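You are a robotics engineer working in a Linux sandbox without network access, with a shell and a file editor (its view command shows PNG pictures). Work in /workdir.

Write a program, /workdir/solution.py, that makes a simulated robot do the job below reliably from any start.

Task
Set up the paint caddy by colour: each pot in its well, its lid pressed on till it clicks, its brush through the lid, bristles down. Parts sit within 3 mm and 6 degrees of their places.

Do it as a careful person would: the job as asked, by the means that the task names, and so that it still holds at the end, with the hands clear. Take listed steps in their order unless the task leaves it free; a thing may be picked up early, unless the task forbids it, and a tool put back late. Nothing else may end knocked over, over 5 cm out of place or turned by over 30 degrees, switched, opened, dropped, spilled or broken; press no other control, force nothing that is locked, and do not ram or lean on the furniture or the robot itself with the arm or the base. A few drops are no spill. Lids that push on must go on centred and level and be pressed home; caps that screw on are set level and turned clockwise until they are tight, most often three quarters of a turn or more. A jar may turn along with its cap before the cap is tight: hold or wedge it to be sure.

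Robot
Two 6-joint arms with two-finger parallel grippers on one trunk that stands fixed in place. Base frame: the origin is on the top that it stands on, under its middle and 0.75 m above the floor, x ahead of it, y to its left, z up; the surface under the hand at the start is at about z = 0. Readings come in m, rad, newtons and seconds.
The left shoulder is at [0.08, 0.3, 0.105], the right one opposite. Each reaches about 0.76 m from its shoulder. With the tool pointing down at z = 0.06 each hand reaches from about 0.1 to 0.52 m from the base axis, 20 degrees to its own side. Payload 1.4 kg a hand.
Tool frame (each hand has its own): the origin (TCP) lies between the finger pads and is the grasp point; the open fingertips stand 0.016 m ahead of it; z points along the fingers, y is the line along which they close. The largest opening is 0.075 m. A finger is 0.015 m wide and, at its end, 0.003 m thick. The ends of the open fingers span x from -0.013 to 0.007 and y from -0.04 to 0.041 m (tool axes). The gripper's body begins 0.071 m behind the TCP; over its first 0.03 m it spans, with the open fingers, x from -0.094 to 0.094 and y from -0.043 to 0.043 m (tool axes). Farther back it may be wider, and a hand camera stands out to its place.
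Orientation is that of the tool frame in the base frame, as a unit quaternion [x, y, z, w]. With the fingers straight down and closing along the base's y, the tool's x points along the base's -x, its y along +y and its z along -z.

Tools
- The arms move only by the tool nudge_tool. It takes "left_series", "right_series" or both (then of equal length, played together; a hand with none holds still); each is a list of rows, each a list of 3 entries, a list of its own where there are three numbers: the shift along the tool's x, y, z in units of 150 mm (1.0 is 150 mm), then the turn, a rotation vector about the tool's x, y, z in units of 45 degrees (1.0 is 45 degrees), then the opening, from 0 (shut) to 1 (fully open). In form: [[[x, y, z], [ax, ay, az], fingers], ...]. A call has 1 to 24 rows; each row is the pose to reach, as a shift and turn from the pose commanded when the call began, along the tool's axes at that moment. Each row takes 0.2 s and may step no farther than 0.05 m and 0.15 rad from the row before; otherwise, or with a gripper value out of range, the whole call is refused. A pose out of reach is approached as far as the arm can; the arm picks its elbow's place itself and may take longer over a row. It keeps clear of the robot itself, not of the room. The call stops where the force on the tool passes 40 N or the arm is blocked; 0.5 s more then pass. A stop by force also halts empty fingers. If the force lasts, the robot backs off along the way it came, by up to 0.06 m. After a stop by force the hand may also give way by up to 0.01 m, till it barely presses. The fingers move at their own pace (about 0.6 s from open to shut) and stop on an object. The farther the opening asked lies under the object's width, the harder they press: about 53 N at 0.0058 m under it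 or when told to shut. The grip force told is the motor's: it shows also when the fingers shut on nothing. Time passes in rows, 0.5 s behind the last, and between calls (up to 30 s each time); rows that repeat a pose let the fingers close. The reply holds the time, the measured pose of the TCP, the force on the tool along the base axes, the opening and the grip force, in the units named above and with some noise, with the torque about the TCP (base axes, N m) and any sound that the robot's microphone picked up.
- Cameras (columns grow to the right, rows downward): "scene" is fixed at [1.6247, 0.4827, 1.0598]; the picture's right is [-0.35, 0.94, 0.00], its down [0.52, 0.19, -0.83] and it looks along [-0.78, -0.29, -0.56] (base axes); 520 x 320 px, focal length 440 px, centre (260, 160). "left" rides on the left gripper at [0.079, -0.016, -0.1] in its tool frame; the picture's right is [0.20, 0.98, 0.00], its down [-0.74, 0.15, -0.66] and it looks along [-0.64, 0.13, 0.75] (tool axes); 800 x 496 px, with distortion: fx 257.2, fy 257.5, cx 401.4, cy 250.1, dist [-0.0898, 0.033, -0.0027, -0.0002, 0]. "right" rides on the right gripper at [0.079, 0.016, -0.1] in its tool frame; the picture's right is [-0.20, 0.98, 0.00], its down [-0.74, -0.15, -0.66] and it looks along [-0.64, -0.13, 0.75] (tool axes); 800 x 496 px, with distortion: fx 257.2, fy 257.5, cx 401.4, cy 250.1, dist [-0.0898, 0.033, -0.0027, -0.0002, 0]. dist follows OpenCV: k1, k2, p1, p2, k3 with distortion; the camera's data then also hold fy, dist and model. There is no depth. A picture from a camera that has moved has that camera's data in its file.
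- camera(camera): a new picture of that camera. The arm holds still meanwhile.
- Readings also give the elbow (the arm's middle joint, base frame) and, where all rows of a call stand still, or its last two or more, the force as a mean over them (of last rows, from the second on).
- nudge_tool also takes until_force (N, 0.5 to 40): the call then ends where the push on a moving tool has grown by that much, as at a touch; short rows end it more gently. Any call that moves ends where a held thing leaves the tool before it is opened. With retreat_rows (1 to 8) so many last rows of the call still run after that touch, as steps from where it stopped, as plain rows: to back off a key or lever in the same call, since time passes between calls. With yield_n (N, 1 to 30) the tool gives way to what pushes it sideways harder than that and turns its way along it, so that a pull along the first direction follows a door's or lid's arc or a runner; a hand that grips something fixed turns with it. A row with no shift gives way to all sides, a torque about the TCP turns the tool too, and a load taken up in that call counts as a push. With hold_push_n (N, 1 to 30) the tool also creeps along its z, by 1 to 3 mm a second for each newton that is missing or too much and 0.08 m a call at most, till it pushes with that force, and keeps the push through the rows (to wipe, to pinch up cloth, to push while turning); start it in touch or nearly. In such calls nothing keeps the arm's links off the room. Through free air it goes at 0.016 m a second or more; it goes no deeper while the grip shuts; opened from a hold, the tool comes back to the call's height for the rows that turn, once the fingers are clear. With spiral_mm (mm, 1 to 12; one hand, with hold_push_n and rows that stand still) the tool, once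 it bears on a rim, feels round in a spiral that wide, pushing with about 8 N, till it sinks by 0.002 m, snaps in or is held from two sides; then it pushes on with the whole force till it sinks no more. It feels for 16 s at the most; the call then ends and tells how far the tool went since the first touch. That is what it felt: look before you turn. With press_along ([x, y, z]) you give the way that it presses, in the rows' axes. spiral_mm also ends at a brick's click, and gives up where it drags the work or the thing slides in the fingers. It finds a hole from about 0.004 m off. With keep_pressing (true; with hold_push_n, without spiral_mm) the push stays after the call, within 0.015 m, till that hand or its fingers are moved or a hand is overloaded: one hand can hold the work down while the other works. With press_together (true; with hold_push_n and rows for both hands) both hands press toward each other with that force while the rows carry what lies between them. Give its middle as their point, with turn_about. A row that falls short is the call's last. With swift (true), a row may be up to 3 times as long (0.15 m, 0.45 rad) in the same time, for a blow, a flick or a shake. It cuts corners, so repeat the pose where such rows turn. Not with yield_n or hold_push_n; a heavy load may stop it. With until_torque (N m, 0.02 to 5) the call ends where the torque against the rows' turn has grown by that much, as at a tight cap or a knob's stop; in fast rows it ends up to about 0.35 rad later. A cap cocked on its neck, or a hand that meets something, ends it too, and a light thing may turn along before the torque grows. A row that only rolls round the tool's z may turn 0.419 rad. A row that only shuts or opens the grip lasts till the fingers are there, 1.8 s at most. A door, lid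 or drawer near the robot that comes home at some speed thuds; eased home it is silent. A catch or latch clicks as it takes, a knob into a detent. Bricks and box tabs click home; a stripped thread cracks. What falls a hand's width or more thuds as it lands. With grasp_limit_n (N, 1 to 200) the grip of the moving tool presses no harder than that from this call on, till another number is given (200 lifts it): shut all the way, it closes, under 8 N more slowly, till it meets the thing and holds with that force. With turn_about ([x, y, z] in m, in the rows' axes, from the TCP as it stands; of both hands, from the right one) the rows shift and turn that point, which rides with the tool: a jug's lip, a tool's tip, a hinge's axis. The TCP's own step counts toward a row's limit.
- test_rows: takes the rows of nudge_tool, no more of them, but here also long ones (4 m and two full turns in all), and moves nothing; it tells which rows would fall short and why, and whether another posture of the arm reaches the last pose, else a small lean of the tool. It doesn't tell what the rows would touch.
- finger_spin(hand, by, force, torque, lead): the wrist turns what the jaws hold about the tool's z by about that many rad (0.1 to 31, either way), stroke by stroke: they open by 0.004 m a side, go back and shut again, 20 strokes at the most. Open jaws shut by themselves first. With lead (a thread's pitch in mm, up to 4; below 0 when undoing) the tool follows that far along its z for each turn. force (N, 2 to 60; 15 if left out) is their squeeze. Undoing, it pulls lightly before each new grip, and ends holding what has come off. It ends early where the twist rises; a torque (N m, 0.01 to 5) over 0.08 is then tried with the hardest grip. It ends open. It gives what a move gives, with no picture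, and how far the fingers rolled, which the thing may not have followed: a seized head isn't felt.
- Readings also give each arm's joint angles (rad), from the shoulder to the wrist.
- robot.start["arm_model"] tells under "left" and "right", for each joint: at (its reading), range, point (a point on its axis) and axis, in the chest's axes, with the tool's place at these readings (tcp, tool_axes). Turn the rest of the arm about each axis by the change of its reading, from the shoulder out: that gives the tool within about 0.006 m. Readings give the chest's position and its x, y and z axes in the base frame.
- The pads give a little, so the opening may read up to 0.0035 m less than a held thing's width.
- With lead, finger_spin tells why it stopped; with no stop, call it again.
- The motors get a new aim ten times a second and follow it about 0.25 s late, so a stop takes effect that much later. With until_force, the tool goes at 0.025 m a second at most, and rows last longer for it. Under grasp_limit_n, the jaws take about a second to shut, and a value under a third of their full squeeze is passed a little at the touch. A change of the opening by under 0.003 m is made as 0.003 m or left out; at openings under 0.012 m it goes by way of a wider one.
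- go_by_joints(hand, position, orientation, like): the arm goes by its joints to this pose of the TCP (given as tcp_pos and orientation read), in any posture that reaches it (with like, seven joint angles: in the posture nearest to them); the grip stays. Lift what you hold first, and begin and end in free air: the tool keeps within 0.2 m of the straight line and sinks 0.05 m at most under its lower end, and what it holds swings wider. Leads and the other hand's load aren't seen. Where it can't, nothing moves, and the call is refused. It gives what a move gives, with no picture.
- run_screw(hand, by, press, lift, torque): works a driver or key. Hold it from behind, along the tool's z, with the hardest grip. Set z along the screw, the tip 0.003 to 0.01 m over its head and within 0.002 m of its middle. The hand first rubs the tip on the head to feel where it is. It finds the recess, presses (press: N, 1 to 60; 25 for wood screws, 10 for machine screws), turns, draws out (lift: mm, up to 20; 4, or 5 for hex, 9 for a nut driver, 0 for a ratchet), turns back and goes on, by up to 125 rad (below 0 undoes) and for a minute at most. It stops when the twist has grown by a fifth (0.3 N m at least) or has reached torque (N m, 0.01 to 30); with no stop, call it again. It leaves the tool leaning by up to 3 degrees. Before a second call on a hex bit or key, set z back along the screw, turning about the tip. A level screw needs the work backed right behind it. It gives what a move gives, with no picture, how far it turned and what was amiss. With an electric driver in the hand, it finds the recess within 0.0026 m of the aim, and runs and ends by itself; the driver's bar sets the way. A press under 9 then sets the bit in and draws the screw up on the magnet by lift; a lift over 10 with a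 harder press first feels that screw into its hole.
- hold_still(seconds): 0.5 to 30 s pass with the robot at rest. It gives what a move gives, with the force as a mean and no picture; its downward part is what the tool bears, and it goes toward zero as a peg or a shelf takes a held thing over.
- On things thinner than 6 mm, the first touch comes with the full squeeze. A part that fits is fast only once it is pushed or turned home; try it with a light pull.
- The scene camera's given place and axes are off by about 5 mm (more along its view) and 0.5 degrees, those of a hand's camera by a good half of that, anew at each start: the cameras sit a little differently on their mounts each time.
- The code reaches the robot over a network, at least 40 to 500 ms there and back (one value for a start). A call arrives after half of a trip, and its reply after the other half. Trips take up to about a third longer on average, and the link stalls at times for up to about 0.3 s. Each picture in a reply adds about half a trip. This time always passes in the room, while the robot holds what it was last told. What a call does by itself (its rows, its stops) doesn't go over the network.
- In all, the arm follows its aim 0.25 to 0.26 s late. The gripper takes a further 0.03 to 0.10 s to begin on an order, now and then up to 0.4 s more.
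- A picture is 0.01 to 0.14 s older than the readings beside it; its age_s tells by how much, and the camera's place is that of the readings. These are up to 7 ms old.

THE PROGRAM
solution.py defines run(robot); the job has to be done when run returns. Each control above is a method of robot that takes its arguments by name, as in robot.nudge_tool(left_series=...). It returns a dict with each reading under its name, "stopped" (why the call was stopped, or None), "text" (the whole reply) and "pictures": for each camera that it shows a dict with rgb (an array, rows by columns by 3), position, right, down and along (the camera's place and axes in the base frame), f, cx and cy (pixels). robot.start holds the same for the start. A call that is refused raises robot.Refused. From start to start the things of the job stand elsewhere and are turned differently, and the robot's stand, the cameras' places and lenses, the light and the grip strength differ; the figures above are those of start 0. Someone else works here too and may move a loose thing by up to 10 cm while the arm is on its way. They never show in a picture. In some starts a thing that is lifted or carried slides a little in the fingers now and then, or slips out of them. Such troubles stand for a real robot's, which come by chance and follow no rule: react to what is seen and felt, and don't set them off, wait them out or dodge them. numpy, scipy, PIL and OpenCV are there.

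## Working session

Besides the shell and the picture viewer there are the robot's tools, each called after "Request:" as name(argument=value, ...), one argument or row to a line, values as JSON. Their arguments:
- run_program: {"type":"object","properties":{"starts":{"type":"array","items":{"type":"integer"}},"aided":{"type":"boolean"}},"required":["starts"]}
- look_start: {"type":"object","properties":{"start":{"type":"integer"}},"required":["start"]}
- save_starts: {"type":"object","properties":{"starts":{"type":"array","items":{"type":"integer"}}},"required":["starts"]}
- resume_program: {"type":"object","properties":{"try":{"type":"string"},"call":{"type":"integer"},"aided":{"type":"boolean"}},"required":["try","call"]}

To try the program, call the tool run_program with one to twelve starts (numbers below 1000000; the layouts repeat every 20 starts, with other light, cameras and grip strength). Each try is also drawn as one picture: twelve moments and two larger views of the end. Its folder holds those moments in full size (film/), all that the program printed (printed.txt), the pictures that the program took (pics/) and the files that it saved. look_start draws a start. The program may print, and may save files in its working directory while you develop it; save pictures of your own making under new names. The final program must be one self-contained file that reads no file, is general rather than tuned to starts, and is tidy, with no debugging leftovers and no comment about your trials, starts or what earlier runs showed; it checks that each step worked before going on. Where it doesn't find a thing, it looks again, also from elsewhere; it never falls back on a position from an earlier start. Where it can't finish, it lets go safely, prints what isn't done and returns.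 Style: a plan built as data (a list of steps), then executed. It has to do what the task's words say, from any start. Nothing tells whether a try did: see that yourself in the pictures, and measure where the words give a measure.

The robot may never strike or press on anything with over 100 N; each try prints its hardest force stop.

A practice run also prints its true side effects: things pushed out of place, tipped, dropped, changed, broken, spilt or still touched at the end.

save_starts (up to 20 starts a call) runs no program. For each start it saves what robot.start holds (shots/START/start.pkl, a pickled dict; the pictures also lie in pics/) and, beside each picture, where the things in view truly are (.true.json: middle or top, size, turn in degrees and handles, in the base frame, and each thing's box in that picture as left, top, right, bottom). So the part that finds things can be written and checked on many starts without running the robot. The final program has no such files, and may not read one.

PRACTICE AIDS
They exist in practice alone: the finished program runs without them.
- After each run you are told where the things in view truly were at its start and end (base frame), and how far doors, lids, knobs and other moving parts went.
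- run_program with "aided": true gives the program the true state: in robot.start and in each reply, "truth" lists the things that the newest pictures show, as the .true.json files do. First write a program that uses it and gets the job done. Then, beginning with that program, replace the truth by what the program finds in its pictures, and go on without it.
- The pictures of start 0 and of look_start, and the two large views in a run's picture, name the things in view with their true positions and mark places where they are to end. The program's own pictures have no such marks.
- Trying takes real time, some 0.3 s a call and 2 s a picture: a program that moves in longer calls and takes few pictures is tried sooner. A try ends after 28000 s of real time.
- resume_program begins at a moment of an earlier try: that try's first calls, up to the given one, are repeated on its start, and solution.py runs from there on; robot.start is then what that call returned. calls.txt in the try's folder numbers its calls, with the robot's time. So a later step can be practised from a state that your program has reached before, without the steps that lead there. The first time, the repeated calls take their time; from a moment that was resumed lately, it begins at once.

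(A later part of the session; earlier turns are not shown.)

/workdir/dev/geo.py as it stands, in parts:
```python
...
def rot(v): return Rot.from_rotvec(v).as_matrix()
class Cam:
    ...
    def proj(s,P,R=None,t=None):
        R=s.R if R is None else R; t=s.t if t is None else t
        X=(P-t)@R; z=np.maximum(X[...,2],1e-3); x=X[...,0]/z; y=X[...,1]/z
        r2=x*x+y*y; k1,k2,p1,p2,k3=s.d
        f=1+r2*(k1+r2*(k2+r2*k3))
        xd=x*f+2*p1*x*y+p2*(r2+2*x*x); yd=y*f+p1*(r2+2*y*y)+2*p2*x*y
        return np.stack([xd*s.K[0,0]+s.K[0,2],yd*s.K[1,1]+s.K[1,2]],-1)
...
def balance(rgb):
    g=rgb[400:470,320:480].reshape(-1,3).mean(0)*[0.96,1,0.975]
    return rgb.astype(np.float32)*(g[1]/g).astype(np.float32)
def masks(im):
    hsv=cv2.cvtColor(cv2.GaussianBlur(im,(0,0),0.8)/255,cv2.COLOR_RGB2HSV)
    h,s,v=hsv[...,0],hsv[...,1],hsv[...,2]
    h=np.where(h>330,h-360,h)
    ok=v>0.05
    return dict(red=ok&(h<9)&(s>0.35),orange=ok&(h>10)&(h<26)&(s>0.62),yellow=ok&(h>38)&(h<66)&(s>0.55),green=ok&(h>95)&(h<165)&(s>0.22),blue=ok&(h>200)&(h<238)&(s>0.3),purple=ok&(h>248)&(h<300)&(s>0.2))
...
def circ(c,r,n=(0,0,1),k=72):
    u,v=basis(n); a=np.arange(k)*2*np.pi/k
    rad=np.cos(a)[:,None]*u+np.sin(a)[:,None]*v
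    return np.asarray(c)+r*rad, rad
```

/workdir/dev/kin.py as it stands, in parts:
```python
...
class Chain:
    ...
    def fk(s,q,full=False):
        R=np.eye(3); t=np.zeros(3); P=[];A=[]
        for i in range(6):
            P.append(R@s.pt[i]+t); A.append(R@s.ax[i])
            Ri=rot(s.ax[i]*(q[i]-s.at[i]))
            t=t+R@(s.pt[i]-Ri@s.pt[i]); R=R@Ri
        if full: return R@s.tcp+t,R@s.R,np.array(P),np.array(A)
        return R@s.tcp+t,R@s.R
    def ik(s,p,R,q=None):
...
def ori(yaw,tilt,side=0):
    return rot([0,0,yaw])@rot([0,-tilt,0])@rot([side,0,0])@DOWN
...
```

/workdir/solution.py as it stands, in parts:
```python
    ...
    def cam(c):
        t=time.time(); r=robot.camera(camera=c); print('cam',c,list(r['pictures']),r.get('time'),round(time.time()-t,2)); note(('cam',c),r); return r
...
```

View /workdir/v.png

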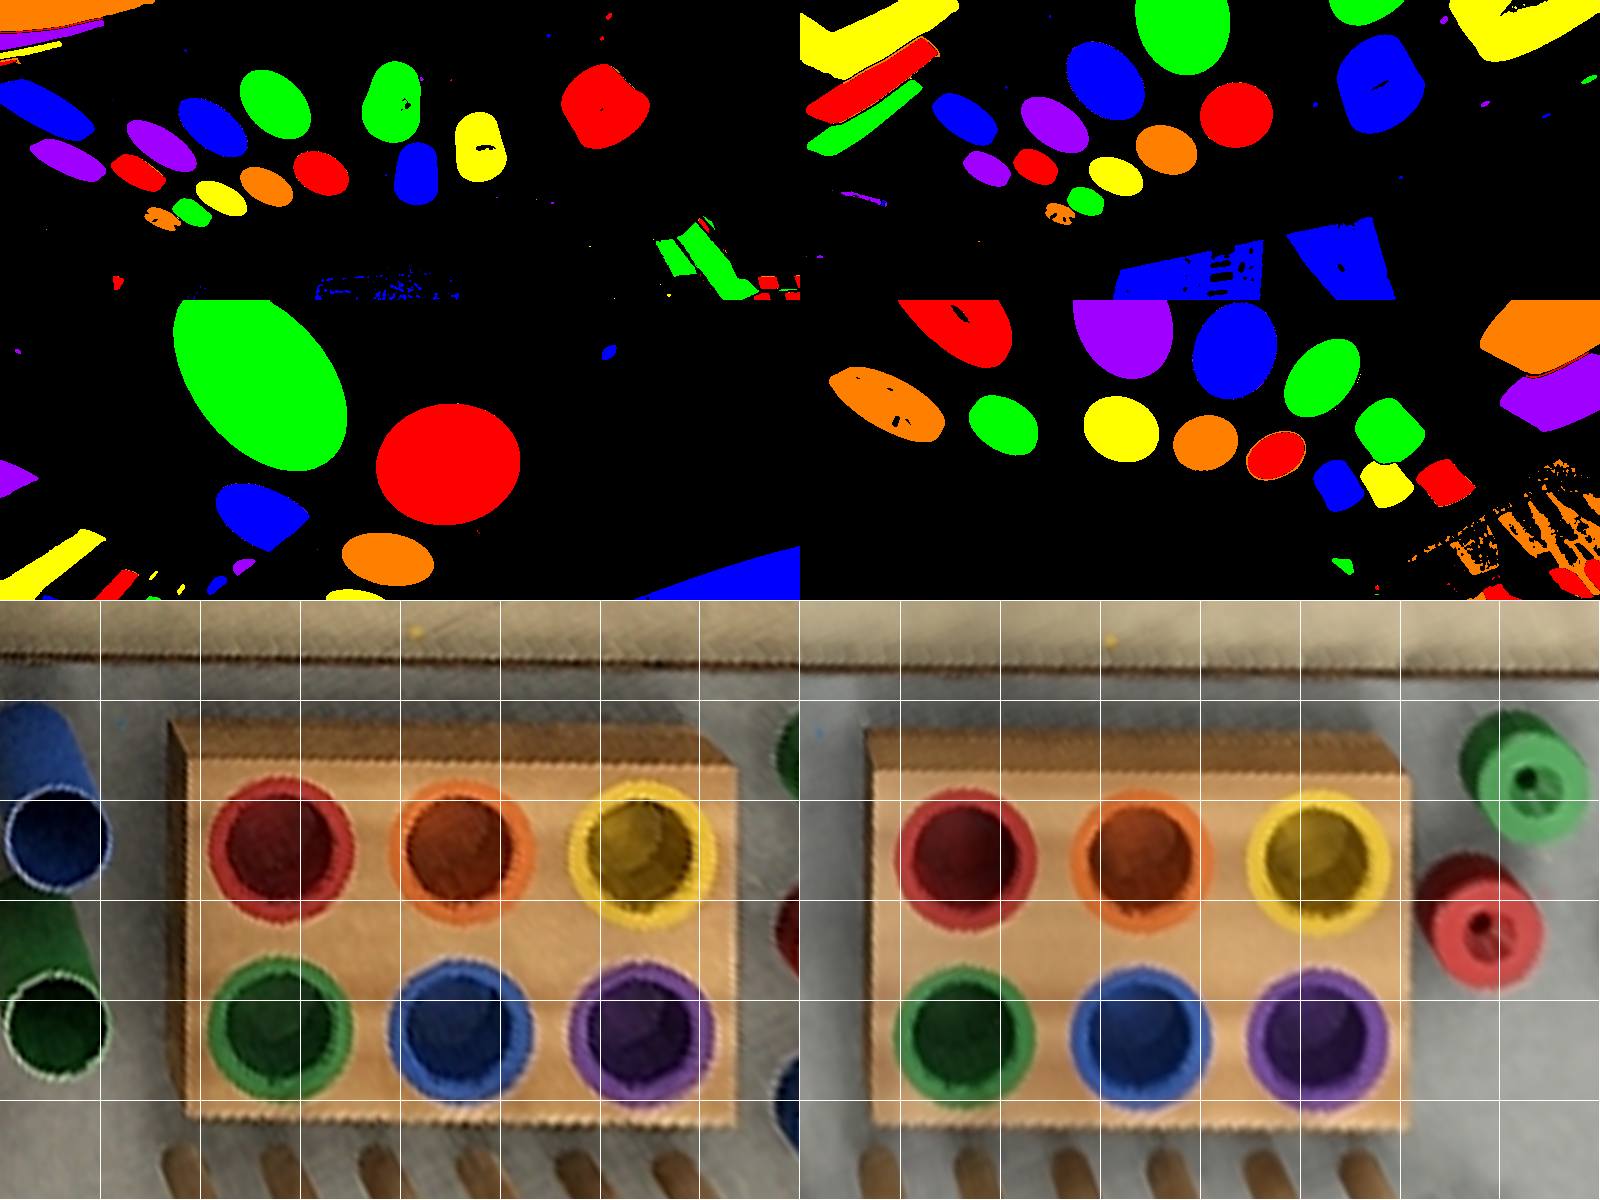

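```bash
cd /workdir/dev; cat >> geo.py <<'E'

def feat(im):
    l=np.log(cv2.GaussianBlur(im,(0,0),0.6)+25)
    return l
def search(cam,F,M,P,T,R,t,out,w):
    """P points, T tangents, out: outward 3d dirs. returns uv found, normal, ok"""
    uv=cam.proj(P,R,t); d=cam.proj(P+T*1e-4,R,t)-uv; d/=np.linalg.norm(d,axis=1)[:,None]+1e-12
    n=np.c_[d[:,1],-d[:,0]]; o=cam.proj(P+out*1e-4,R,t)-uv; n*=np.sign((n*o).sum(1))[:,None]
    s=np.arange(-w-3,w+3.01,0.5)
    g=uv[:,None]+s[None,:,None]*n[:,None]
    g32=g.astype(np.float32)
    f=cv2.remap(F,g32[...,0],g32[...,1],cv2.INTER_LINEAR)
    m=cv2.remap(M.astype(np.float32),g32[...,0],g32[...,1],cv2.INTER_LINEAR)
    D=np.linalg.norm(f[:,7:-5]-f[:,5:-7],axis=2)
    sc=D*m[:,0:-12]*(1-m[:,12:])
    k=sc.argmax(1); i=np.arange(len(P)); k=np.clip(k,2,D.shape[1]-3)
    kk=k-1+np.stack([D[i,k-1],D[i,k],D[i,k+1]]).argmax(0)
    a,b,c=D[i,kk-1],D[i,kk],D[i,kk+1]
    off=s[6:-6][kk]+0.5*np.clip(0.5*(a-c)/(a-2*b+c-1e-9),-1,1)
    e=uv+off[:,None]*n
    ok=(sc.max(1)>2)&(e[:,0]>4)&(e[:,0]<795)&(e[:,1]>4)&(e[:,1]<490)&(((P-t)@R)[:,2]>0.02)
    outer=f[i,np.minimum(kk+12,f.shape[1]-1)]
    ok&=outer.max(1)>45
    return e,n,ok
def cyl_edges(b,r0,r1,h,eye,a=np.array([0,0,1.]),k=72):
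    P0,rad=circ(b,r0,a,k); P1,_=circ(b+a*h,r1,a,k)
    face=((eye-P0)*rad).sum(1)>0
    T=np.cross(a,rad)
    return face,rad,T
E
cat > cal2.py <<'E'
from geo import *
st,log=pickle.load(open('../runs/003_start7/log.pkl','rb'))
pics=[(t[1],r) for t,r in log if t[0]=='cam' and t[1]!='scene']
pics=[('left',st),('right',st)]+pics
pots=dict(red=(.424,.314),orange=(.267,.183),yellow=(.441,.203),green=(.373,.13),blue=(.461,.13),purple=(.301,.289))
lids=dict(red=(.373,-.28),orange=(.461,-.365),yellow=(.183,-.32),green=(.461,-.28))
wells=dict(red=(1,1),orange=(1,0),yellow=(1,-1),green=(-1,1),blue=(-1,0),purple=(-1,-1))
# params: cx,cy,px,py,ringr,ringz,potr,lidr,lid top
G=np.array([.38,-.075,.088,.088,.036,.035,.025,.0285,.0245])
Z=np.array([0,0,1.])
def model(G,eye):
    out=[]
    for c,(i,j) in wells.items():
        P,rad=circ([G[0]+i*G[2]/2,G[1]+j*G[3],G[5]],G[4]); out.append((c,'w',P,np.cross(Z,rad),rad))
    for D,r,top,kind in((pots,G[6],.065,'p'),(lids,G[7],G[8],'l')):
        for c,(x,y) in D.items():
            P,rad=circ([x,y,.009],r); face=((eye-P)*rad).sum(1)>0
            P=P.copy(); P[~face,2]=top; out.append((c,kind,P,np.cross(Z,rad),rad))
    return out
cams=[Cam(r['pictures'][h]) for h,r in pics]; ims=[balance(c.rgb) for c in cams]; MS=[masks(i) for i in ims]; FS=[cv2.GaussianBlur(i,(0,0),0.5) for i in ims]
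X=np.zeros((len(cams),6))
def pose(i,x): return rot(x[:3])@cams[i].R, cams[i].t+x[3:]
def obs(i,w):
    R,t=pose(i,X[i]); O=[]
    for c,k,P,T,rad in model(G,t):
        O.append(search(cams[i],FS[i],MS[i][c],P,T,R,t,rad,w))
    return O,t
def res(i,x,G,O,eye):
    R,t=pose(i,x)
    return np.concatenate([((cams[i].proj(m[2],R,t)-e)*n).sum(1)[ok] for m,(e,n,ok) in zip(model(G,eye),O)])
for w in [30,20,10,5]:
    for i in range(len(cams)):
        O,eye=obs(i,w)
        X[i]=least_squares(lambda x:np.r_[res(i,x,G,O,eye),x[:3]/0.05,x[3:]/0.005],X[i],loss='cauchy',f_scale=w/5,x_scale=0.01).x
from scipy.sparse import lil_matrix
for w in [5,3,2]:
    OO=[obs(i,w) for i in range(len(cams))]
    def f(v): return np.concatenate([res(i,v[9+6*i:15+6*i],v[:9],*OO[i]) for i in range(len(cams))])
    ns=[sum(o[2].sum() for o in O) for O,_ in OO]; S=lil_matrix((sum(ns),9+6*len(cams))); k=0
    for i,n in enumerate(ns): S[k:k+n,:9]=1; S[k:k+n,9+6*i:15+6*i]=1; k+=n
    s=least_squares(f,np.r_[G,X.ravel()],loss='cauchy',f_scale=0.4,jac_sparsity=S,x_scale='jac',tr_options=dict(atol=1e-10,btol=1e-10),max_nfev=30)
    G=s.x[:9]; X=s.x[9:].reshape(-1,6); print(G.round(4),np.median(np.abs(s.fun)),len(s.fun))
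for i,(h,r) in enumerate(pics):
    R,t=pose(i,X[i]); rr=res(i,X[i],G,*OO[i])
    rd=r if 'left_tcp_pos' in r else log[[k for k,l in enumerate(log) if l[1] is r][0]-1][1]
    p=np.array(rd[h+'_tcp_pos']); pt=t+R@cams[i].R.T@(p-cams[i].t)
    print(h,len(rr),np.median(np.abs(rr)).round(2),'rot',np.degrees(X[i,:3]).round(1),'cam',(X[i,3:]*1000).round(1),'tcp',((pt-p)*1000).round(1),np.round(rd[h+'_joint angles'],2))
out=[]
for i in [5,8,14,19]:
    R,t=pose(i,X[i]); im=cv2.resize(cams[i].rgb[:300,:,::-1],None,fx=2,fy=2,interpolation=cv2.INTER_CUBIC)
    for m,(e,n,ok) in zip(model(G,t),OO[i][0]):
        for u in cams[i].proj(m[2],R,t)[ok]: cv2.circle(im,tuple(((u+.25)*2).round().astype(int).tolist()),1,(255,255,255),-1)
    out.append(im)
cv2.imwrite('../v.png',np.vstack(out[:3]))
pickle.dump((G,X),open('cal2.pkl','wb'))
E
time python3 cal2.py
```

```text
[ 0.389  -0.0754  0.088   0.088   0.0357  0.0375  0.0243  0.0282  0.0235] 0.26039600953681097 10372
[ 0.3902 -0.0754  0.0879  0.088   0.0357  0.037   0.0241  0.028   0.0247] 0.20845771144769867 10935
[ 0.3902 -0.0754  0.0879  0.088   0.0357  0.037   0.0241  0.028   0.0248] 0.2036277107194237 10884
left 274 0.38 rot [-1.   0.7  0.7] cam [ 4.  -0.9 -3.1] tcp [ 2.6 -1.8 -4.3] [0.01 0.44 0.   1.32 1.39 1.56 0.01]
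right 572 0.15 rot [ 1.2 -1.6 -3.2] cam [-6.3  4.6  1.8] tcp [-4.3  2.4  3.6] [0.21 0.45 0.   1.29 1.43 1.56 0.2 ]
left 428 0.31 rot [-1.1  1.5  0.7] cam [ 5.4  0.  -0.9] tcp [ 2.8 -0.6 -3.6] [0.02 0.3  0.   1.19 1.53 1.56 0.02]
right 594 0.15 rot [ 1.7 -1.7 -2.8] cam [-7.9  6.3  1.4] tcp [-6.   4.5  3.5] [0.17 0.33 0.   1.18 1.52 1.58 0.17]
left 936 0.18 rot [0.3 2.2 0.5] cam [ 7.1 -0.3 -2.2] tcp [ 4.6  1.  -6.3] [ 0.45  0.2   0.    1.22  1.42  1.54 -0.06]
left 750 0.13 rot [1.3 2.  0.4] cam [ 7.  -0.3 -3.7] tcp [ 5.3  1.7 -8.3] [ 0.7   0.46  0.    0.9   1.36  1.53 -0.05]
left 516 0.13 rot [1.3 2.1 0.2] cam [ 5.  -1.9 -5.2] tcp [ 3.  -0.2 -9.7] [ 0.68  0.82  0.    0.48  1.48  1.44 -0.34]
left 560 0.13 rot [1.3 2.  0.6] cam [ 4.8 -0.8 -5.3] tcp [ 3.3  1.2 -8.8] [ 0.69  0.87  0.    0.56  1.49  1.39 -0.68]
left 443 0.14 rot [1.5 2.2 0.6] cam [ 5.4  0.5 -5.8] tcp [ 3.4  2.9 -9.4] [ 0.71  0.88  0.    0.74  1.35  1.39 -0.66]
left 807 0.2 rot [0.6 2.3 0. ] cam [ 6.  -2.6 -2.8] tcp [ 3.2 -1.8 -6.8] [ 0.51  0.41  0.    1.12  1.31  1.45 -0.26]
left 488 0.3 rot [-0.4  2.1  0.4] cam [ 9.1  0.1 -1. ] tcp [ 5.3 -0.2 -4. ] [0.26 0.52 0.   1.1  1.53 1.55 0.25]
left 486 0.29 rot [-0.4  2.2  0.4] cam [ 9.2  0.2 -1. ] tcp [ 5.2 -0.1 -4. ] [0.26 0.52 0.   1.1  1.53 1.55 0.25]
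left 334 0.36 rot [-0.9  1.8  0.6] cam [ 1.2  6.4 -4.7] tcp [-2.7  4.4 -4.8] [0.17 0.28 0.   1.45 1.44 1.56 1.9 ]
left 334 0.43 rot [-0.3  1.7  0.7] cam [ 3.3  5.3 -4. ] tcp [-0.5  4.8 -4.6] [0.24 0.09 0.   1.52 1.52 1.65 1.58]
right 927 0.24 rot [ 2.1 -0.8 -2.9] cam [-11.9   2.3   1.2] tcp [-9.1 -0.1  3.9] [0.51 0.32 0.   1.13 1.39 1.55 0.  ]
right 648 0.27 rot [ 1.6  0.1 -2.9] cam [-11.3  -2.8   1.2] tcp [-7.2 -4.2  3.5] [ 0.53  0.52  0.    1.06  1.3   1.38 -0.48]
right 564 0.24 rot [ 1.4 -0.1 -3.1] cam [-10.8  -5.2   0.6] tcp [-5.7 -4.9  2.9] [ 0.58  0.64  0.    1.08  1.32  1.4  -0.79]
right 508 0.17 rot [ 1.3 -0.7 -3. ] cam [-10.7  -2.6   0.3] tcp [-5.6 -1.7  2.3] [ 0.5   0.63  0.    1.18  1.38  1.53 -0.89]
right 411 0.17 rot [ 1.  -1.6 -3. ] cam [-6.5  5.3  1.3] tcp [-4.4  3.3  3.1] [0.14 0.6  0.   1.23 1.39 1.55 0.13]
right 304 0.2 rot [ 1.  -1.7 -3.1] cam [-6.2  5.6  1.6] tcp [-4.   3.4  3.6] [0.07 0.59 0.   1.42 1.2  1.55 0.08]
real	3m30.852s
user	3m36.752s
sys	0m3.259s
```

```bash
cd /workdir/dev; cat > cal3.py <<'E'
from geo import *
from kin import Chain
st,log=pickle.load(open('../runs/003_start7/log.pkl','rb'))
G,X=pickle.load(open('cal2.pkl','rb'))
pics=[('left',st,st),('right',st,st)]+[(t[1],r,log[k-1][1]) for k,(t,r) in enumerate(log) if t[0]=='cam' and t[1]!='scene']
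for h in ['left','right']:
    ch=Chain(st['arm_model'][h]); D=[]
    for i,(hh,r,rd) in enumerate(pics):
        if hh!=h: continue
        c=Cam(r['pictures'][h]); q=np.array(rd[h+'_joint angles'])[Chain.J]
        p=np.array(rd[h+'_tcp_pos']); R=Rot.from_quat(rd[h+'_orientation']).as_matrix()
        pf,Rf,P,A=ch.fk(q,True)
        print(h,'fk err',((pf-p)*1000).round(1),np.degrees(Rot.from_matrix(Rf@R.T).as_rotvec()).round(2),'cam in tool',(R.T@(c.t-p)*1000).round(1),np.degrees(Rot.from_matrix(R.T@c.R).as_rotvec()).round(2))
        Jm=np.vstack([A.T,np.cross(A,c.t-P).T])
        mount=np.block([[R,np.zeros((3,3))],[np.zeros((3,3)),R]])
        lever=np.array([np.cross(A[k],p-P[k])[2] for k in range(6)])
        D.append((Jm,mount,lever,X[i]))
    W=np.r_[[1/np.radians(0.15)]*3,[1/0.0005]*3]
    for name,use in [('off',0),('off+mount',1),('off+mount+flex',2)]:
        A_=[];b=[]
        for Jm,mount,lever,x in D:
            A_.append(W[:,None]*np.hstack([Jm,mount*(use>0),(Jm*lever)[:,1:4]*(use>1)])); b.append(W*x)
        pr=np.r_[[0.04]*6,[0.006]*3,[0.003]*3,[0.05]*3]
        sol=np.linalg.lstsq(np.vstack(A_+[np.diag(1/pr)]),np.r_[np.concatenate(b),np.zeros(15)],rcond=None)[0]
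        r=np.array([(bb-a@sol)/W for a,bb in zip(A_,b)])
        print(name,np.degrees(sol[:9]).round(2),(sol[9:12]*1000).round(1),sol[12:].round(3),'rms',np.degrees(r[:,:3].std(0)).round(2),(r[:,3:].std(0)*1000).round(2))
E
python3 cal3.py
```

```text
left fk err [0.3 0.2 0.1] [ 0.02 -0.09 -0.05] cam in tool [ 78.7 -15.6 -99.3] [-34.35 -27.9   74.67]
left fk err [ 0.1 -0.2 -0.2] [ 0.04  0.09 -0.02] cam in tool [ 79.1 -15.9 -99.4] [-34.37 -27.88  74.63]
left fk err [-0.2 -0.5 -0.3] [-0.05  0.03 -0.05] cam in tool [ 79.5 -16.1 -99.5] [-34.35 -27.94  74.61]
left fk err [-0.1  0.2 -0.1] [-0.    0.05  0.09] cam in tool [ 79.2 -16.5 -99.3] [-34.2  -28.06  74.64]
left fk err [-0.1 -0.   0.3] [-0.05  0.02 -0.01] cam in tool [ 80.8 -16.6 -97.9] [-33.69 -27.44  74.6 ]
left fk err [ 0.2 -0.3 -0.4] [-0.04  0.05 -0.09] cam in tool [ 79.9 -16.  -99.6] [-34.31 -27.95  74.62]
left fk err [ 0.1  0.1 -0.3] [0.06 0.02 0.08] cam in tool [ 79.6 -16.5 -99.2] [-34.29 -27.94  74.6 ]
left fk err [ 0.1 -0.3 -0. ] [-0.06 -0.03 -0.03] cam in tool [ 80.1 -16.  -99.3] [-34.28 -27.8   74.66]
left fk err [ 0.1  0.1 -0.3] [-0.02 -0.01  0.  ] cam in tool [ 79.  -15.2 -99.2] [-34.43 -27.97  74.7 ]
left fk err [-0.1 -0.  -0.3] [-0.02 -0.01  0.  ] cam in tool [ 79.1 -15.3 -99.2] [-34.44 -27.98  74.7 ]
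left fk err [ 0.3 -0.3  0.2] [-0.11 -0.04 -0.06] cam in tool [ 77.1 -16.6 -99.1] [-34.41 -27.85  74.65]
left fk err [-0.3 -0.4  0.1] [ 0.02  0.06 -0.1 ] cam in tool [ 78.3 -15.9 -99.2] [-34.51 -27.91  74.67]
off [-0.6   2.19 -1.8   1.43 -0.67 -0.08  0.    0.    0.  ] [0. 0. 0.] [0. 0. 0.] rms [0.46 0.42 0.17] [2.71 2.47 1.34]
off+mount [-0.47  1.18  1.24 -0.74 -0.62  0.13  0.15  0.37  0.01] [-4.1  0.9 -6.5] [0. 0. 0.] rms [0.31 0.42 0.17] [1.39 1.38 1.01]
off+mount+flex [-0.5   0.26  0.38 -1.19 -0.65  0.1   0.06  0.42  0.01] [-4.5  0.5 -7.9] [-0.035 -0.102 -0.012] rms [0.25 0.34 0.17] [1.37 1.3  0.87]
right fk err [-0.1 -0.2 -0.4] [ 0.04  0.1  -0.07] cam in tool [  78.5   16.2 -100.1] [-29.53 -36.19  96.84]
right fk err [ 0.3 -0.1 -0.1] [-0.02  0.05 -0.03] cam in tool [  78.2   16.1 -100.7] [-29.45 -36.21  96.78]
right fk err [-0.  -0.2 -0.2] [ 0.05  0.1  -0.01] cam in tool [  78.6   16.2 -100.3] [-29.57 -36.14  96.81]
right fk err [-0.5  0.2 -0.3] [-0.07  0.04  0.07] cam in tool [ 78.1  15.9 -99.9] [-29.52 -36.23  96.72]
right fk err [ 0.   0.2 -0.5] [ 0.03  0.09 -0.09] cam in tool [  78.5   16.5 -100.2] [-29.61 -36.16  96.86]
right fk err [ 0.1 -0.3 -0.5] [-0.04  0.12  0.1 ] cam in tool [  78.9   16.2 -100.2] [-29.62 -36.13  96.73]
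right fk err [-0.  -0.5  0.4] [ 0.08 -0.08 -0.16] cam in tool [  78.6   16.  -100.2] [-29.51 -36.21  96.78]
right fk err [-0.4  0.2  0.2] [0.08 0.04 0.02] cam in tool [  78.8   16.2 -100.3] [-29.56 -36.11  96.77]
off [-0.32 -3.03  3.68 -2.22 -0.96  2.83  0.    0.    0.  ] [0. 0. 0.] [0. 0. 0.] rms [0.16 0.23 0.14] [1.49 1.58 1.22]
off+mount [-0.33 -2.01  2.29 -1.68 -0.71  2.73 -0.22 -0.25  0.03] [ 3.7  1.4 -0.7] [0. 0. 0.] rms [0.18 0.12 0.14] [1.11 1.01 1.02]
off+mount+flex [-0.39 -3.64  3.08 -1.93 -0.86  2.67 -0.05 -0.12  0.02] [ 3.   1.7 -1.7] [-0.071  0.024 -0.115] rms [0.11 0.19 0.13] [0.8  0.92 0.49]
```

```bash
cd /workdir; (sed -n '1,/^if __name__/p' dev/kin.py | head -n -1; cat <<'E'
import time
LOG=[]
def run(robot):
    st=robot.start
    ch={h:Chain(st['arm_model'][h]) for h in ('left','right')}
    cmd={}
    def O(y,t,s=0): return ori(*np.radians([y,t,s]))
    def report(tag,h,r):
        p,R=cmd[h]
        q=np.array(r[h+'_joint angles'])[Chain.J]
        qc,e=ch[h].ik(p,R,q)
        extra=[k for k in r if 'reach' in k or 'sound' in k]
        print(tag,h,p.round(3),'e',np.round((np.array(r[h+'_tcp_pos'])-p)*1000,1),'dq',np.round((q-qc)*1000).astype(int),r[h+'_ft_force'],r[h+'_torque'],r['stopped'],extra,r['time'],'UNREACH' if e>1e-3 else '')
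        LOG.append((tag,h,p,R,r))
    def goj(h,p,R):
        r=robot.go_by_joints(hand=h,position=list(p),orientation=list(Rot.from_matrix(R).as_quat()))
        cmd[h]=(np.array(p),R); report('goj',h,r); return r
    def move(h,p,R=None,g=1.0,step=0.035,still=2,**kw):
        p0,R0=cmd[h]; p=np.array(p); R=R0 if R is None else R
        d=R0.T@(p-p0); w=Rot.from_matrix(R0.T@R).as_rotvec()
        n=int(max(1,np.ceil(np.linalg.norm(d)/step),np.ceil(np.linalg.norm(w)/0.12)))
        rows=[[list(d*k/n/0.15),list(w*k/n/(np.pi/4)),g] for k in range(1,n+1)]
        rows+=[rows[-1]]*still
        r=robot.nudge_tool(**{h+'_series':rows},**kw)
        cmd[h]=(p,R); report('move',h,r); return r
    def rel(h,d,**kw): return move(h,cmd[h][0]+np.array(d)/1000,**kw)
    def cam(c):
        r=robot.camera(camera=c); LOG.append(('cam',c,None,None,r)); return r
    def hold(h):
        r=robot.hold_still(seconds=1.0); report('hold',h,r); return r
    r=goj('left',[0.42,0.28,0.15],O(0,15)); print(r['text'])
    r=hold('left'); print(r['text'])
    goj('right',[0.42,-0.28,0.15],O(0,15))
    h='left'
    for d in [(0,0,-20),(0,0,-5),(0,0,2),(0,0,2),(0,0,4),(0,0,8),(0,0,8),(0,0,8),(0,20,0),(0,2,0),(0,-2,0),(0,-2,0),(0,-4,0),(0,-8,0),(0,-8,0),(20,0,0),(2,0,0),(-2,0,0),(-2,0,0),(-4,0,0),(-8,0,0),(-8,0,0)]:
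        rel(h,d)
    hold(h); hold(h)
    # side views
    move('left',[0.44,0.10,0.15],O(-20,10)); 
    move('right',[0.42,-0.2,0.2],O(45,35))
    move('right',[0.42,-0.04,0.2],O(60,45)); cam('right'); cam('left')
    move('left',[0.44,0.10,0.15],O(-80,10)); cam('right'); cam('left')
    move('left',[0.44,0.10,0.15],O(-80,10),g=0.0); cam('right'); cam('left')
    move('left',[0.44,0.10,0.15],O(-80,10),g=0.5); cam('left')
    move('left',[0.42,0.2,0.15],O(-20,15),g=0.0)
    move('right',[0.42,-0.2,0.2],O(30,35),g=0.0); cam('right')
    # press on the mat
    move('left',[0.36,0.25,0.15],O(-10,15),g=0.0)
    move('left',[0.36,0.25,0.05],g=0.0); cam('left')
    for d in [-5,-5,-5,-5,-10,-10,-10,-10,10,10,10,10,10,30]:
        r=rel('left',(0,0,d),g=0.0,still=3)
        if r['stopped']: print(r['text']); break
        if d<-5: cam('left')
    pickle.dump((robot.start,LOG),open('log.pkl','wb'))
E
) > solution.py
```

```text
(no output)
```

Request:
run_program(
  starts=[7],
  aided=true,
)

```text
start 7: the program ran to its end; ended at 85 s after 64 calls; force stops 0; side effects: none; picture: runs/004_start7/film.png
truly, at the start (base frame, m): non-spill pot middle [0.424, 0.314, 0.037], turned -75.0 degrees; stubby brush middle [0.25, -0.15, 0.084], turned 0.0 degrees; non-spill pot middle [0.267, 0.183, 0.037], turned 23.0 degrees; stubby brush middle [0.25, 0.0, 0.084], turned 0.0 degrees; non-spill pot middle [0.441, 0.203, 0.037], turned 14.0 degrees; stubby brush middle [0.25, -0.1, 0.084], turned 0.0 degrees; non-spill pot middle [0.373, 0.13, 0.037], turned 0.0 degrees; stubby brush middle [0.25, -0.2, 0.084], turned 0.0 degrees; non-spill pot middle [0.461, 0.13, 0.037], turned 0.0 degrees; stubby brush middle [0.25, 0.05, 0.084], turned 0.0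 degrees; non-spill pot middle [0.301, 0.289, 0.037], turned -70.0 degrees; stubby brush middle [0.25, -0.05, 0.084], turned 0.0 degrees; funnel lid middle [0.373, -0.28, 0.017], turned 0.0 degrees; funnel lid middle [0.461, -0.365, 0.017], turned 0.0 degrees; funnel lid middle [0.183, -0.32, 0.017], turned -161.0 degrees; funnel lid middle [0.461, -0.28, 0.017], turned 0.0 degrees
truly, at the end (base frame, m): non-spill pot middle [0.424, 0.314, 0.037], turned -75.0 degrees; stubby brush middle [0.25, -0.15, 0.084], turned 0.0 degrees; non-spill pot middle [0.267, 0.183, 0.037], turned 23.0 degrees; stubby brush middle [0.25, 0.0, 0.084], turned 0.0 degrees; non-spill pot middle [0.441, 0.203, 0.037], turned 14.0 degrees; stubby brush middle [0.25, -0.1, 0.084], turned 0.0 degrees; non-spill pot middle [0.373, 0.13, 0.037], turned 0.0 degrees; stubby brush middle [0.25, -0.2, 0.084], turned 0.0 degrees; non-spill pot middle [0.461, 0.13, 0.037], turned 0.0 degrees; stubby brush middle [0.25, 0.05, 0.084], turned 0.0 degrees; non-spill pot middle [0.301, 0.289, 0.037], turned -70.0 degrees; stubby brush middle [0.25, -0.05, 0.084], turned 0.0 degrees; funnel lid middle [0.373, -0.28, 0.017], turned 0.0 degrees; funnel lid middle [0.461, -0.365, 0.017], turned 0.0 degrees; funnel lid middle [0.183, -0.32, 0.017], turned -161.0 degrees; funnel lid middle [0.461, -0.28, 0.017], turned 0.0 degrees
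q [ -7 -17  65 -25  37 234] [1.9, -0.9, 0.4] [0.02, -0.03, 0.0] None [] 52.1 UNREACH
move left [0.42 0.2  0.15] e [-24.6 -10.5  -5. ] dq [ 43 -76 121 -33  58 255] [1.7, -1.0, 0.8] [-0.01, 0.06, -0.03] None [] 55.5 
move right [ 0.42 -0.2   0.2 ] e [ 2.2  2.5 -2.7] dq [ -1  15  -8   1 -15 -12] [0.5, -0.1, -0.2] [0.02, -0.02, 0.03] None [] 57.6 
move left [0.36 0.25 0.15] e [-32.9 -24.6  -3.8] dq [104 -93 106   5  76 314] [2.8, -1.3, 0.2] [-0.01, 0.02, -0.08] None [] 59.8 
move left [0.36 0.25 0.05] e [-32.7 -21.8   1.4] dq [  93 -119  118   -6   76  316] [-0.1, 0.3, 1.4] [-0.01, 0.01, 0.0] None [] 61.5 
move left [0.36  0.25  0.045] e [-33.1 -21.7   0.4] dq [  93 -114  118   -5   76  316] [-0.1, 0.2, 0.0] [-0.02, 0.04, 0.02] None [] 63.4 
move left [0.36 0.25 0.04] e [-31.7 -22.4   1.8] dq [  95 -111  111   -3   76  318] [-0.1, 0.3, 0.7] [0.0, 0.03, 0.0] None [] 65.0 
move left [0.36  0.25  0.035] e [-32.4 -21.7   1.9] dq [  93 -115  112   -1   76  318] [0.8, 0.3, 1.1] [-0.04, 0.02, -0.03] None [] 66.5 
move left [0.36 0.25 0.03] e [-31.6 -22.6   2.7] dq [  95 -112  108    0   76  318] [0.2, -0.6, 0.9] [0.0, 0.03, -0.03] None [] 68.0 
move left [0.36 0.25 0.02] e [-32.2 -22.3   7.4] dq [  95 -121  100   18   76  318] [0.6, 0.2, 8.5] [0.03, 0.1, 0.02] None [] 69.5 
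move left [0.36 0.25 0.01] e [-32.4 -22.8  16.7] dq [  95 -137   76   55   76  318] [-1.8, 1.3, 16.2] [0.02, 0.17, -0.01] None [] 71.5 
move left [0.36 0.25 0.  ] e [-32.3 -22.5  26.2] dq [  95 -159   60   89   76  318] [-2.8, 1.7, 24.2] [0.02, 0.27, 0.02] None [] 73.3 
move left [ 0.36  0.25 -0.01] e [-33.3 -22.3  32.9] dq [  95 -176   49  119   76  318] [-4.7, 2.0, 28.8] [0.06, 0.27, -0.03] None [] 75.3 
move left [0.36 0.25 0.  ] e [-32.3 -22.7  26. ] dq [  95 -166   68   81   76  318] [-5.1, 1.9, 23.5] [0.03, 0.21, 0.02] None [] 77.2 
move left [0.36 0.25 0.01] e [-32.2 -22.3  16.5] dq [  95 -149   90   42   76  318] [-3.5, 1.3, 15.9] [0.03, 0.13, 0.0] None [] 78.7 
move left [0.36 0.25 0.02] e [-31.9 -21.6   7.2] dq [  92 -132  112    4   76  318] [-3.8, 0.9, 8.1] [0.0, -0.01, 0.03] None [] 80.2 
move left [0.36 0.25 0.03] e [-34.2 -21.1  -1.8] dq [  93 -117  133  -21   76  318] [-2.1, -0.1, 0.0] [-0.02, 0.02, -0.02] None [] 81.8 
move left [0.36 0.25 0.04] e [-35.2 -21.5  -6.5] dq [  93 -104  137  -26   76  318] [-0.8, 0.6, -0.5] [-0.03, 0.02, -0.02] None [] 83.3 
move left [0.36 0.25 0.07] e [-34.7 -20.6  -8.2] dq [ 90 -97 132 -19  76 316] [0.8, 0.5, -1.0] [0.0, -0.01, -0.02] None [] 84.9
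```

```bash
cd /workdir/runs/004_start7; head -n 78 printed.txt | cut -c1-220 | grep -v -E "^(right_|left_(ori|fin|gra|elb)|chest)"; python3 - <<'E'
import cv2, numpy as np,glob
fs=sorted(glob.glob('pics/0[1-9]*.png')); print(fs)
ims=[cv2.imread(f) for f in fs[:6]]
ims=[(255*(i/255.)**0.7).astype(np.uint8) for i in ims]
cv2.imwrite('/workdir/v2.png',np.vstack([np.hstack(ims[i*2:i*2+2]) for i in range(3)]))
E
```

```text
goj left [0.42 0.28 0.15] e [ 0.5  0.2 -1.7] dq [ -2  18 -15  15  -4  -5] [0.9, 0.2, -0.8] [-0.02, -0.06, 0.01] None [] 1.0 
time: 1.0
left_tcp_pos: [0.4205, 0.2802, 0.1483]
left_ft_force: [0.9, 0.2, -0.8]
left_torque: [-0.02, -0.06, 0.01]
left_joint angles: [0.054, 0.29, 0.0, 1.388, 1.22, 1.581, 0.049]
hold left [0.42 0.28 0.15] e [ 0.5  0.  -1.6] dq [ -2  16 -15  15  -4  -5] [0.5, -0.2, 0.5] [-0.02, -0.01, -0.01] None [] 2.8 
time: 2.8
left_tcp_pos: [0.4205, 0.28, 0.1484]
left_ft_force: [0.5, -0.2, 0.5]
left_mean force: [1.2, 0.33, 0.62]
left_torque: [-0.02, -0.01, -0.01]
left_joint angles: [0.054, 0.288, 0.0, 1.388, 1.22, 1.581, 0.049]
goj right [ 0.42 -0.28  0.15] e [ 0.5  2.3 -2.2] dq [  2  16 -14  11  -5   9] [0.7, 0.2, 0.9] [0.05, 0.01, -0.01] None [] 3.8 
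move left [0.42 0.28 0.13] e [-1.4  0.7 -2.3] dq [-4  5  4  2 -5 -5] [1.6, -0.3, 0.8] [0.02, 0.05, -0.01] None [] 5.1 
move left [0.42  0.28  0.125] e [-1.2  0.2 -2.4] dq [-2  6  2  4 -5 -5] [2.0, -0.1, 1.2] [0.01, 0.02, -0.03] None [] 6.5 
move left [0.42  0.28  0.127] e [-1.2 -0.2 -4.3] dq [-2  5 10 -4 -5 -3] [0.5, -0.4, -0.4] [0.04, -0.02, 0.0] None [] 7.8 
move left [0.42  0.28  0.129] e [-1.7 -0.3 -4.1] dq [-2  5  9 -2 -4 -3] [-0.2, -0.3, -0.6] [0.0, 0.0, -0.04] None [] 9.1 
move left [0.42  0.28  0.133] e [ 0.3 -0.2 -1.7] dq [-2  4  2 -3 -4 -3] [-1.4, 0.0, -1.5] [-0.01, -0.03, 0.01] None [] 10.4 
move left [0.42  0.28  0.141] e [ 0.1 -0.1 -1. ] dq [-2  1  3 -4 -5 -3] [-1.7, 0.4, -0.9] [0.01, -0.02, -0.01] None [] 11.8 
move left [0.42  0.28  0.149] e [ 0.   0.4 -0.2] dq [-2 -2  4 -4 -5 -3] [-2.2, -0.2, -1.4] [-0.03, -0.01, -0.01] None [] 13.1 
move left [0.42  0.28  0.157] e [-0.9  0.4 -0.5] dq [ -4  -7  12 -10  -5  -3] [-1.7, 0.4, -1.9] [-0.01, -0.04, 0.0] None [] 14.4 
move left [0.42  0.3   0.157] e [-0.1 -0.8  0.5] dq [ 5 -5  5 -5  7  7] [-1.9, -1.0, -1.1] [0.01, -0.02, 0.09] None [] 15.8 
move left [0.42  0.302 0.157] e [-0.1 -0.7  0.6] dq [ 3 -5  5 -5  9  7] [-1.2, -0.6, -0.9] [0.03, -0.01, 0.02] None [] 17.1 
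move left [0.42  0.3   0.157] e [-0.2  0.3  0.4] dq [ 2 -5  5 -5  7  3] [-1.6, 0.3, -1.6] [0.04, 0.0, 0.04] None [] 18.5 
move left [0.42  0.298 0.157] e [-0.1  1.5  0.7] dq [-1 -5  5 -5  6 -2] [-1.8, 0.7, -2.1] [0.01, -0.03, 0.0] None [] 19.8 
move left [0.42  0.294 0.157] e [-0.1  1.6  0.7] dq [-3 -3  3 -4  3 -6] [-1.0, 0.1, -0.2] [0.04, -0.02, 0.03] None [] 21.1 
move left [0.42  0.286 0.157] e [-0.3  0.2  0.6] dq [-1 -4  4 -4 -1 -7] [-1.3, -0.7, -0.9] [0.0, -0.06, 0.02] None [] 22.5 
move left [0.42  0.278 0.157] e [-0.5  1.   0.7] dq [-5 -6  7 -5 -7 -8] [-1.8, 0.4, -0.7] [-0.02, 0.01, -0.02] None [] 23.8 
move left [0.44  0.278 0.157] e [-2.2 -0.7 -0.1] dq [  0 -16  23 -13  -6  -5] [-2.4, -0.1, -0.7] [0.0, -0.04, 0.0] None [] 25.1 
move left [0.442 0.278 0.157] e [-1.3 -0.6  1. ] dq [  0 -12  14  -9  -6  -5] [-1.9, 0.4, -0.5] [-0.04, 0.01, -0.04] None [] 26.5 
move left [0.44  0.278 0.157] e [ 0.7 -0.4  1.1] dq [ 0 -4  2 -5 -6 -5] [-0.6, 0.1, 0.4] [-0.05, -0.03, -0.02] None [] 27.9 
move left [0.438 0.278 0.157] e [ 2.6 -0.2  1.2] dq [ -2   5 -10  -2  -6  -5] [0.4, 0.3, 0.9] [-0.01, 0.0, -0.01] None [] 29.2 
move left [0.434 0.278 0.157] e [ 2.1 -0.4 -3.4] dq [ -1  18 -13   4  -6  -6] [2.6, 0.0, 1.2] [0.0, -0.01, -0.02] None [] 30.5 
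move left [0.426 0.278 0.157] e [ 0.8  0.4 -1.7] dq [ -2  19 -20  18  -6  -7] [1.4, -0.1, 2.4] [-0.01, 0.05, -0.02] None [] 31.9 
move left [0.418 0.278 0.157] e [ 0.   0.3 -1.5] dq [ -3  17 -18  17  -7  -7] [1.8, 0.4, 1.8] [-0.02, 0.0, 0.01] None [] 33.2 
hold left [0.418 0.278 0.157] e [-0.1  0.2 -1.6] dq [ -3  15 -16  17  -7  -7] [2.1, 0.2, 0.5] [0.0, 0.01, -0.01] None [] 34.9 
hold left [0.418 0.278 0.157] e [-0.2  0.2 -1.6] dq [ -3  15 -16  17  -7  -7] [1.7, -1.0, 0.9] [0.0, 0.06, -0.03] None [] 36.7 
move left [0.44 0.1  0.15] e [2.  1.3 3.2] dq [ -5 -25  30 -27  -3  -5] [-3.3, 2.0, -0.5] [-0.09, -0.07, 0.01] None [] 39.0 
move right [ 0.42 -0.2   0.2 ] e [-0.9 -2.7 -4. ] dq [-3  8 -2 12 12  5] [1.6, 0.0, 0.5] [-0.04, -0.01, -0.03] None [] 41.7 
move right [ 0.42 -0.04  0.2 ] e [-2.7 -3.7 -1.1] dq [ -2 -15  19   0   7  -3] [-0.2, -0.7, 0.0] [0.0, 0.03, 0.02] None [] 43.9 
move left [0.44 0.1  0.15] e [ 4.2  0.3 -7.3] dq [ -8 -17  65 -25  37 237] [2.4, -1.1, 0.6] [-0.03, -0.03, -0.01] None ['left hand out of reach, approached as far as the arm can'] 46.9 UNREACH
move left [0.44 0.1  0.15] e [ 4.1  0.3 -7.3] dq [ -8 -17  65 -25  37 234] [1.7, -1.6, 0.6] [-0.01, -0.05, -0.03] None [] 49.6 UNREACH
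move left [0.44 0.1  0.15] e [ 4.   0.1 -7.2] dq [ -7 -17  65 -25  37 234] [1.9, -0.9, 0.4] [0.02, -0.03, 0.0] None [] 52.1 UNREACH
move left [0.42 0.2  0.15] e [-24.6 -10.5  -5. ] dq [ 43 -76 121 -33  58 255] [1.7, -1.0, 0.8] [-0.01, 0.06, -0.03] None [] 55.5 
move right [ 0.42 -0.2   0.2 ] e [ 2.2  2.5 -2.7] dq [ -1  15  -8   1 -15 -12] [0.5, -0.1, -0.2] [0.02, -0.02, 0.03] None [] 57.6 
move left [0.36 0.25 0.15] e [-32.9 -24.6  -3.8] dq [104 -93 106   5  76 314] [2.8, -1.3, 0.2] [-0.01, 0.02, -0.08] None [] 59.8 
move left [0.36 0.25 0.05] e [-32.7 -21.8   1.4] dq [  93 -119  118   -6   76  316] [-0.1, 0.3, 1.4] [-0.01, 0.01, 0.0] None [] 61.5 
move left [0.36  0.25  0.045] e [-33.1 -21.7   0.4] dq [  93 -114  118   -5   76  316] [-0.1, 0.2, 0.0] [-0.02, 0.04, 0.02] None [] 63.4 
['pics/038_right.png', 'pics/040_left.png', 'pics/042_right.png', 'pics/043_left.png', 'pics/046_right.png', 'pics/047_left.png', 'pics/049_left.png', 'pics/053_right.png', 'pics/057_left.png', 'pics/064_left.png', 'pics/066_left.png', 'pics/069_left.png', 'pics/071_left.png']
```

View /workdir/v2.png

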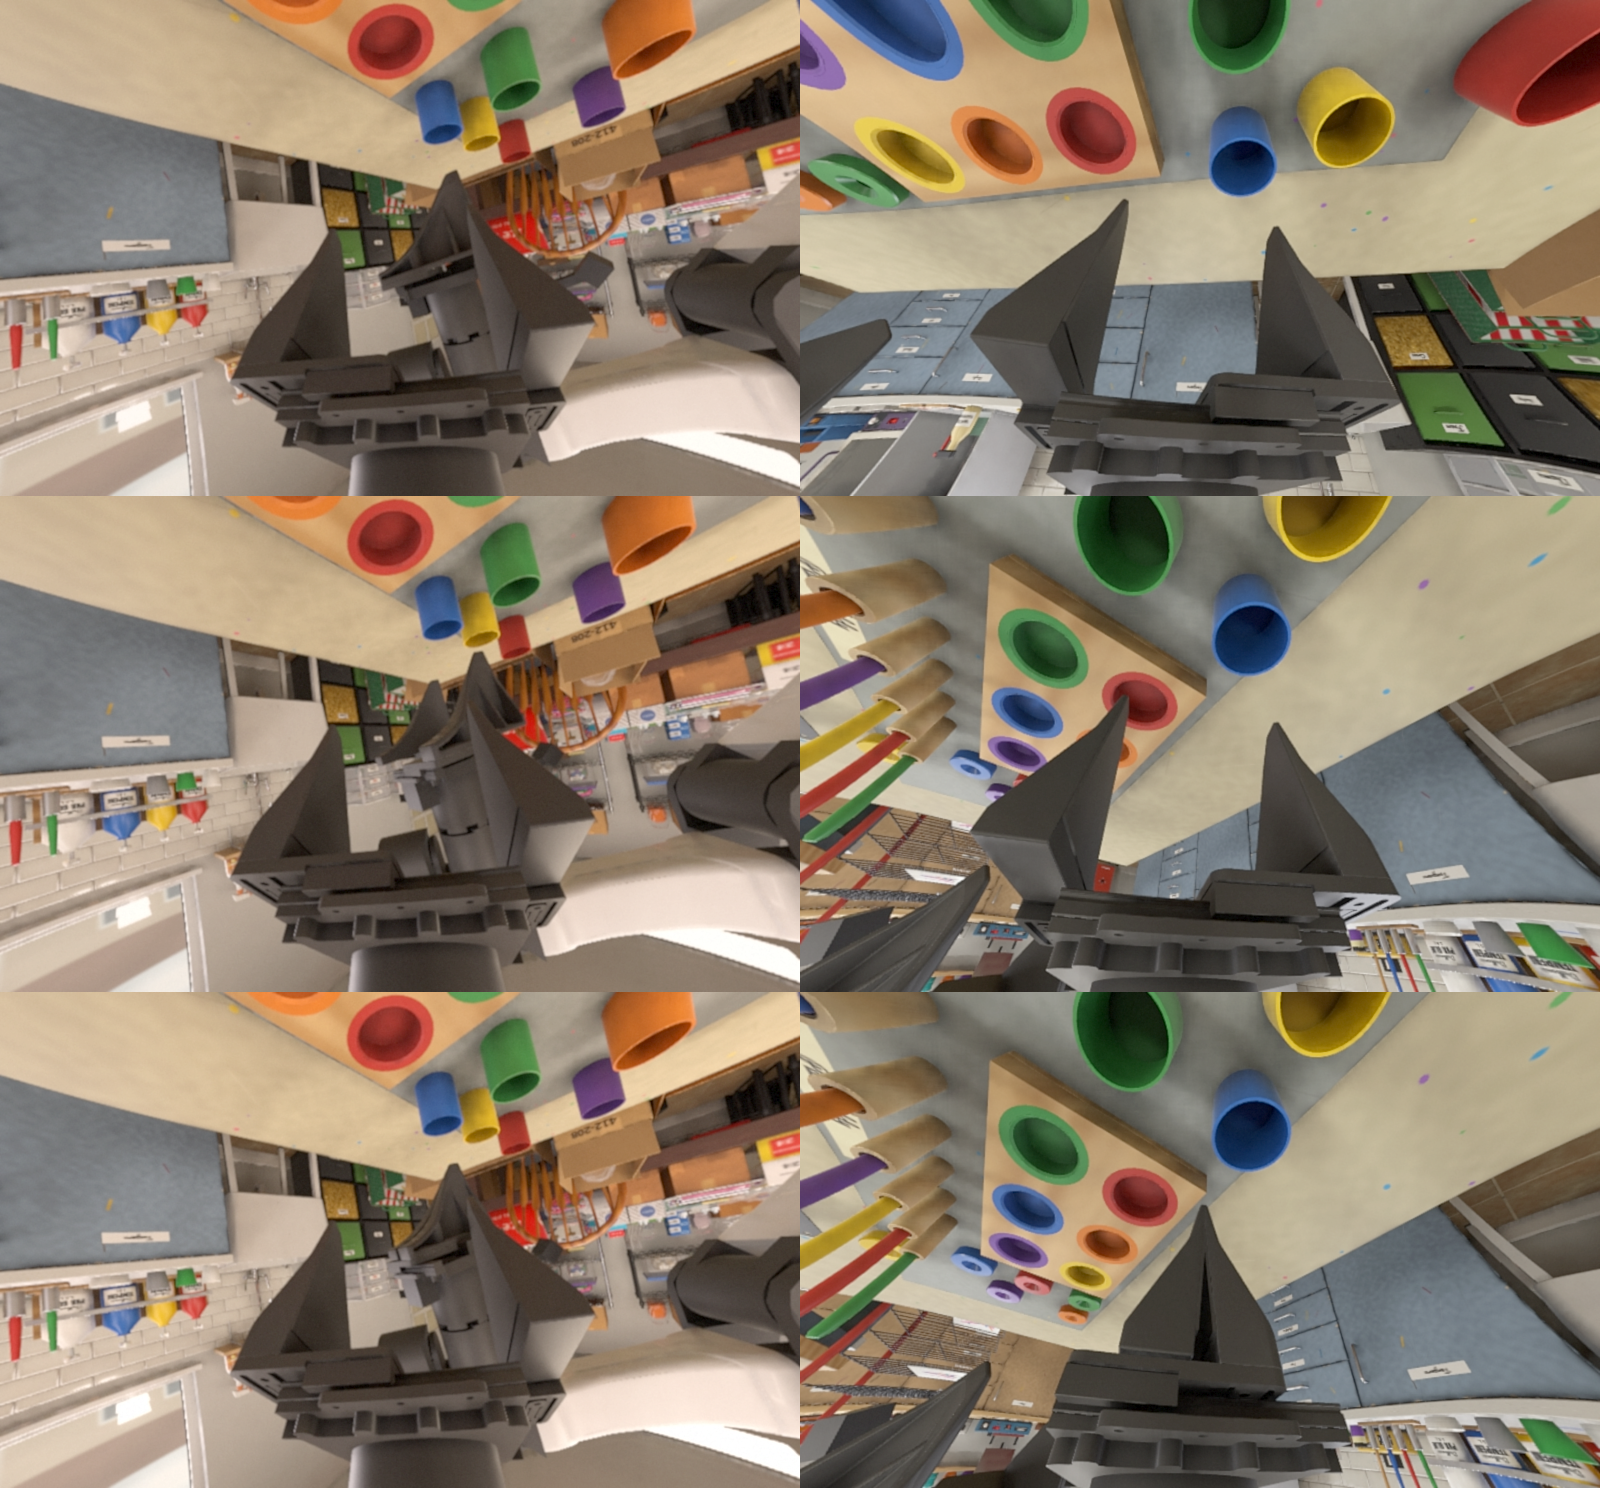

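```bash
cd /workdir/runs/004_start7; python3 - <<'E'
import cv2, numpy as np,glob
out=[]
for f in ['pics/040_left.png','pics/047_left.png']:
    i=cv2.imread(f); i=(255*np.clip(i/140.,0,1)**0.8).astype(np.uint8)
    c=cv2.resize(i[190:496,150:630],None,fx=3,fy=3,interpolation=cv2.INTER_CUBIC)
    for x in range(150,630,50): cv2.line(c,((x-150)*3,0),((x-150)*3,12),(0,0,255)); cv2.putText(c,str(x),((x-150)*3,25),0,0.5,(0,0,255),1)
    out.append(c)
cv2.imwrite('/workdir/v2.png',np.vstack(out))
i=cv2.imread('pics/038_right.png');j=cv2.imread('pics/042_right.png');k=cv2.imread('pics/046_right.png')
cv2.imwrite('/workdir/v.png',np.hstack([cv2.resize((255*np.clip(a[140:380,360:620]/160.,0,1)**0.8).astype(np.uint8),None,fx=2.4,fy=2.4,interpolation=cv2.INTER_CUBIC) for a in (i,j,k)])[::-1,::-1])
E
```

```text
(no output)
```

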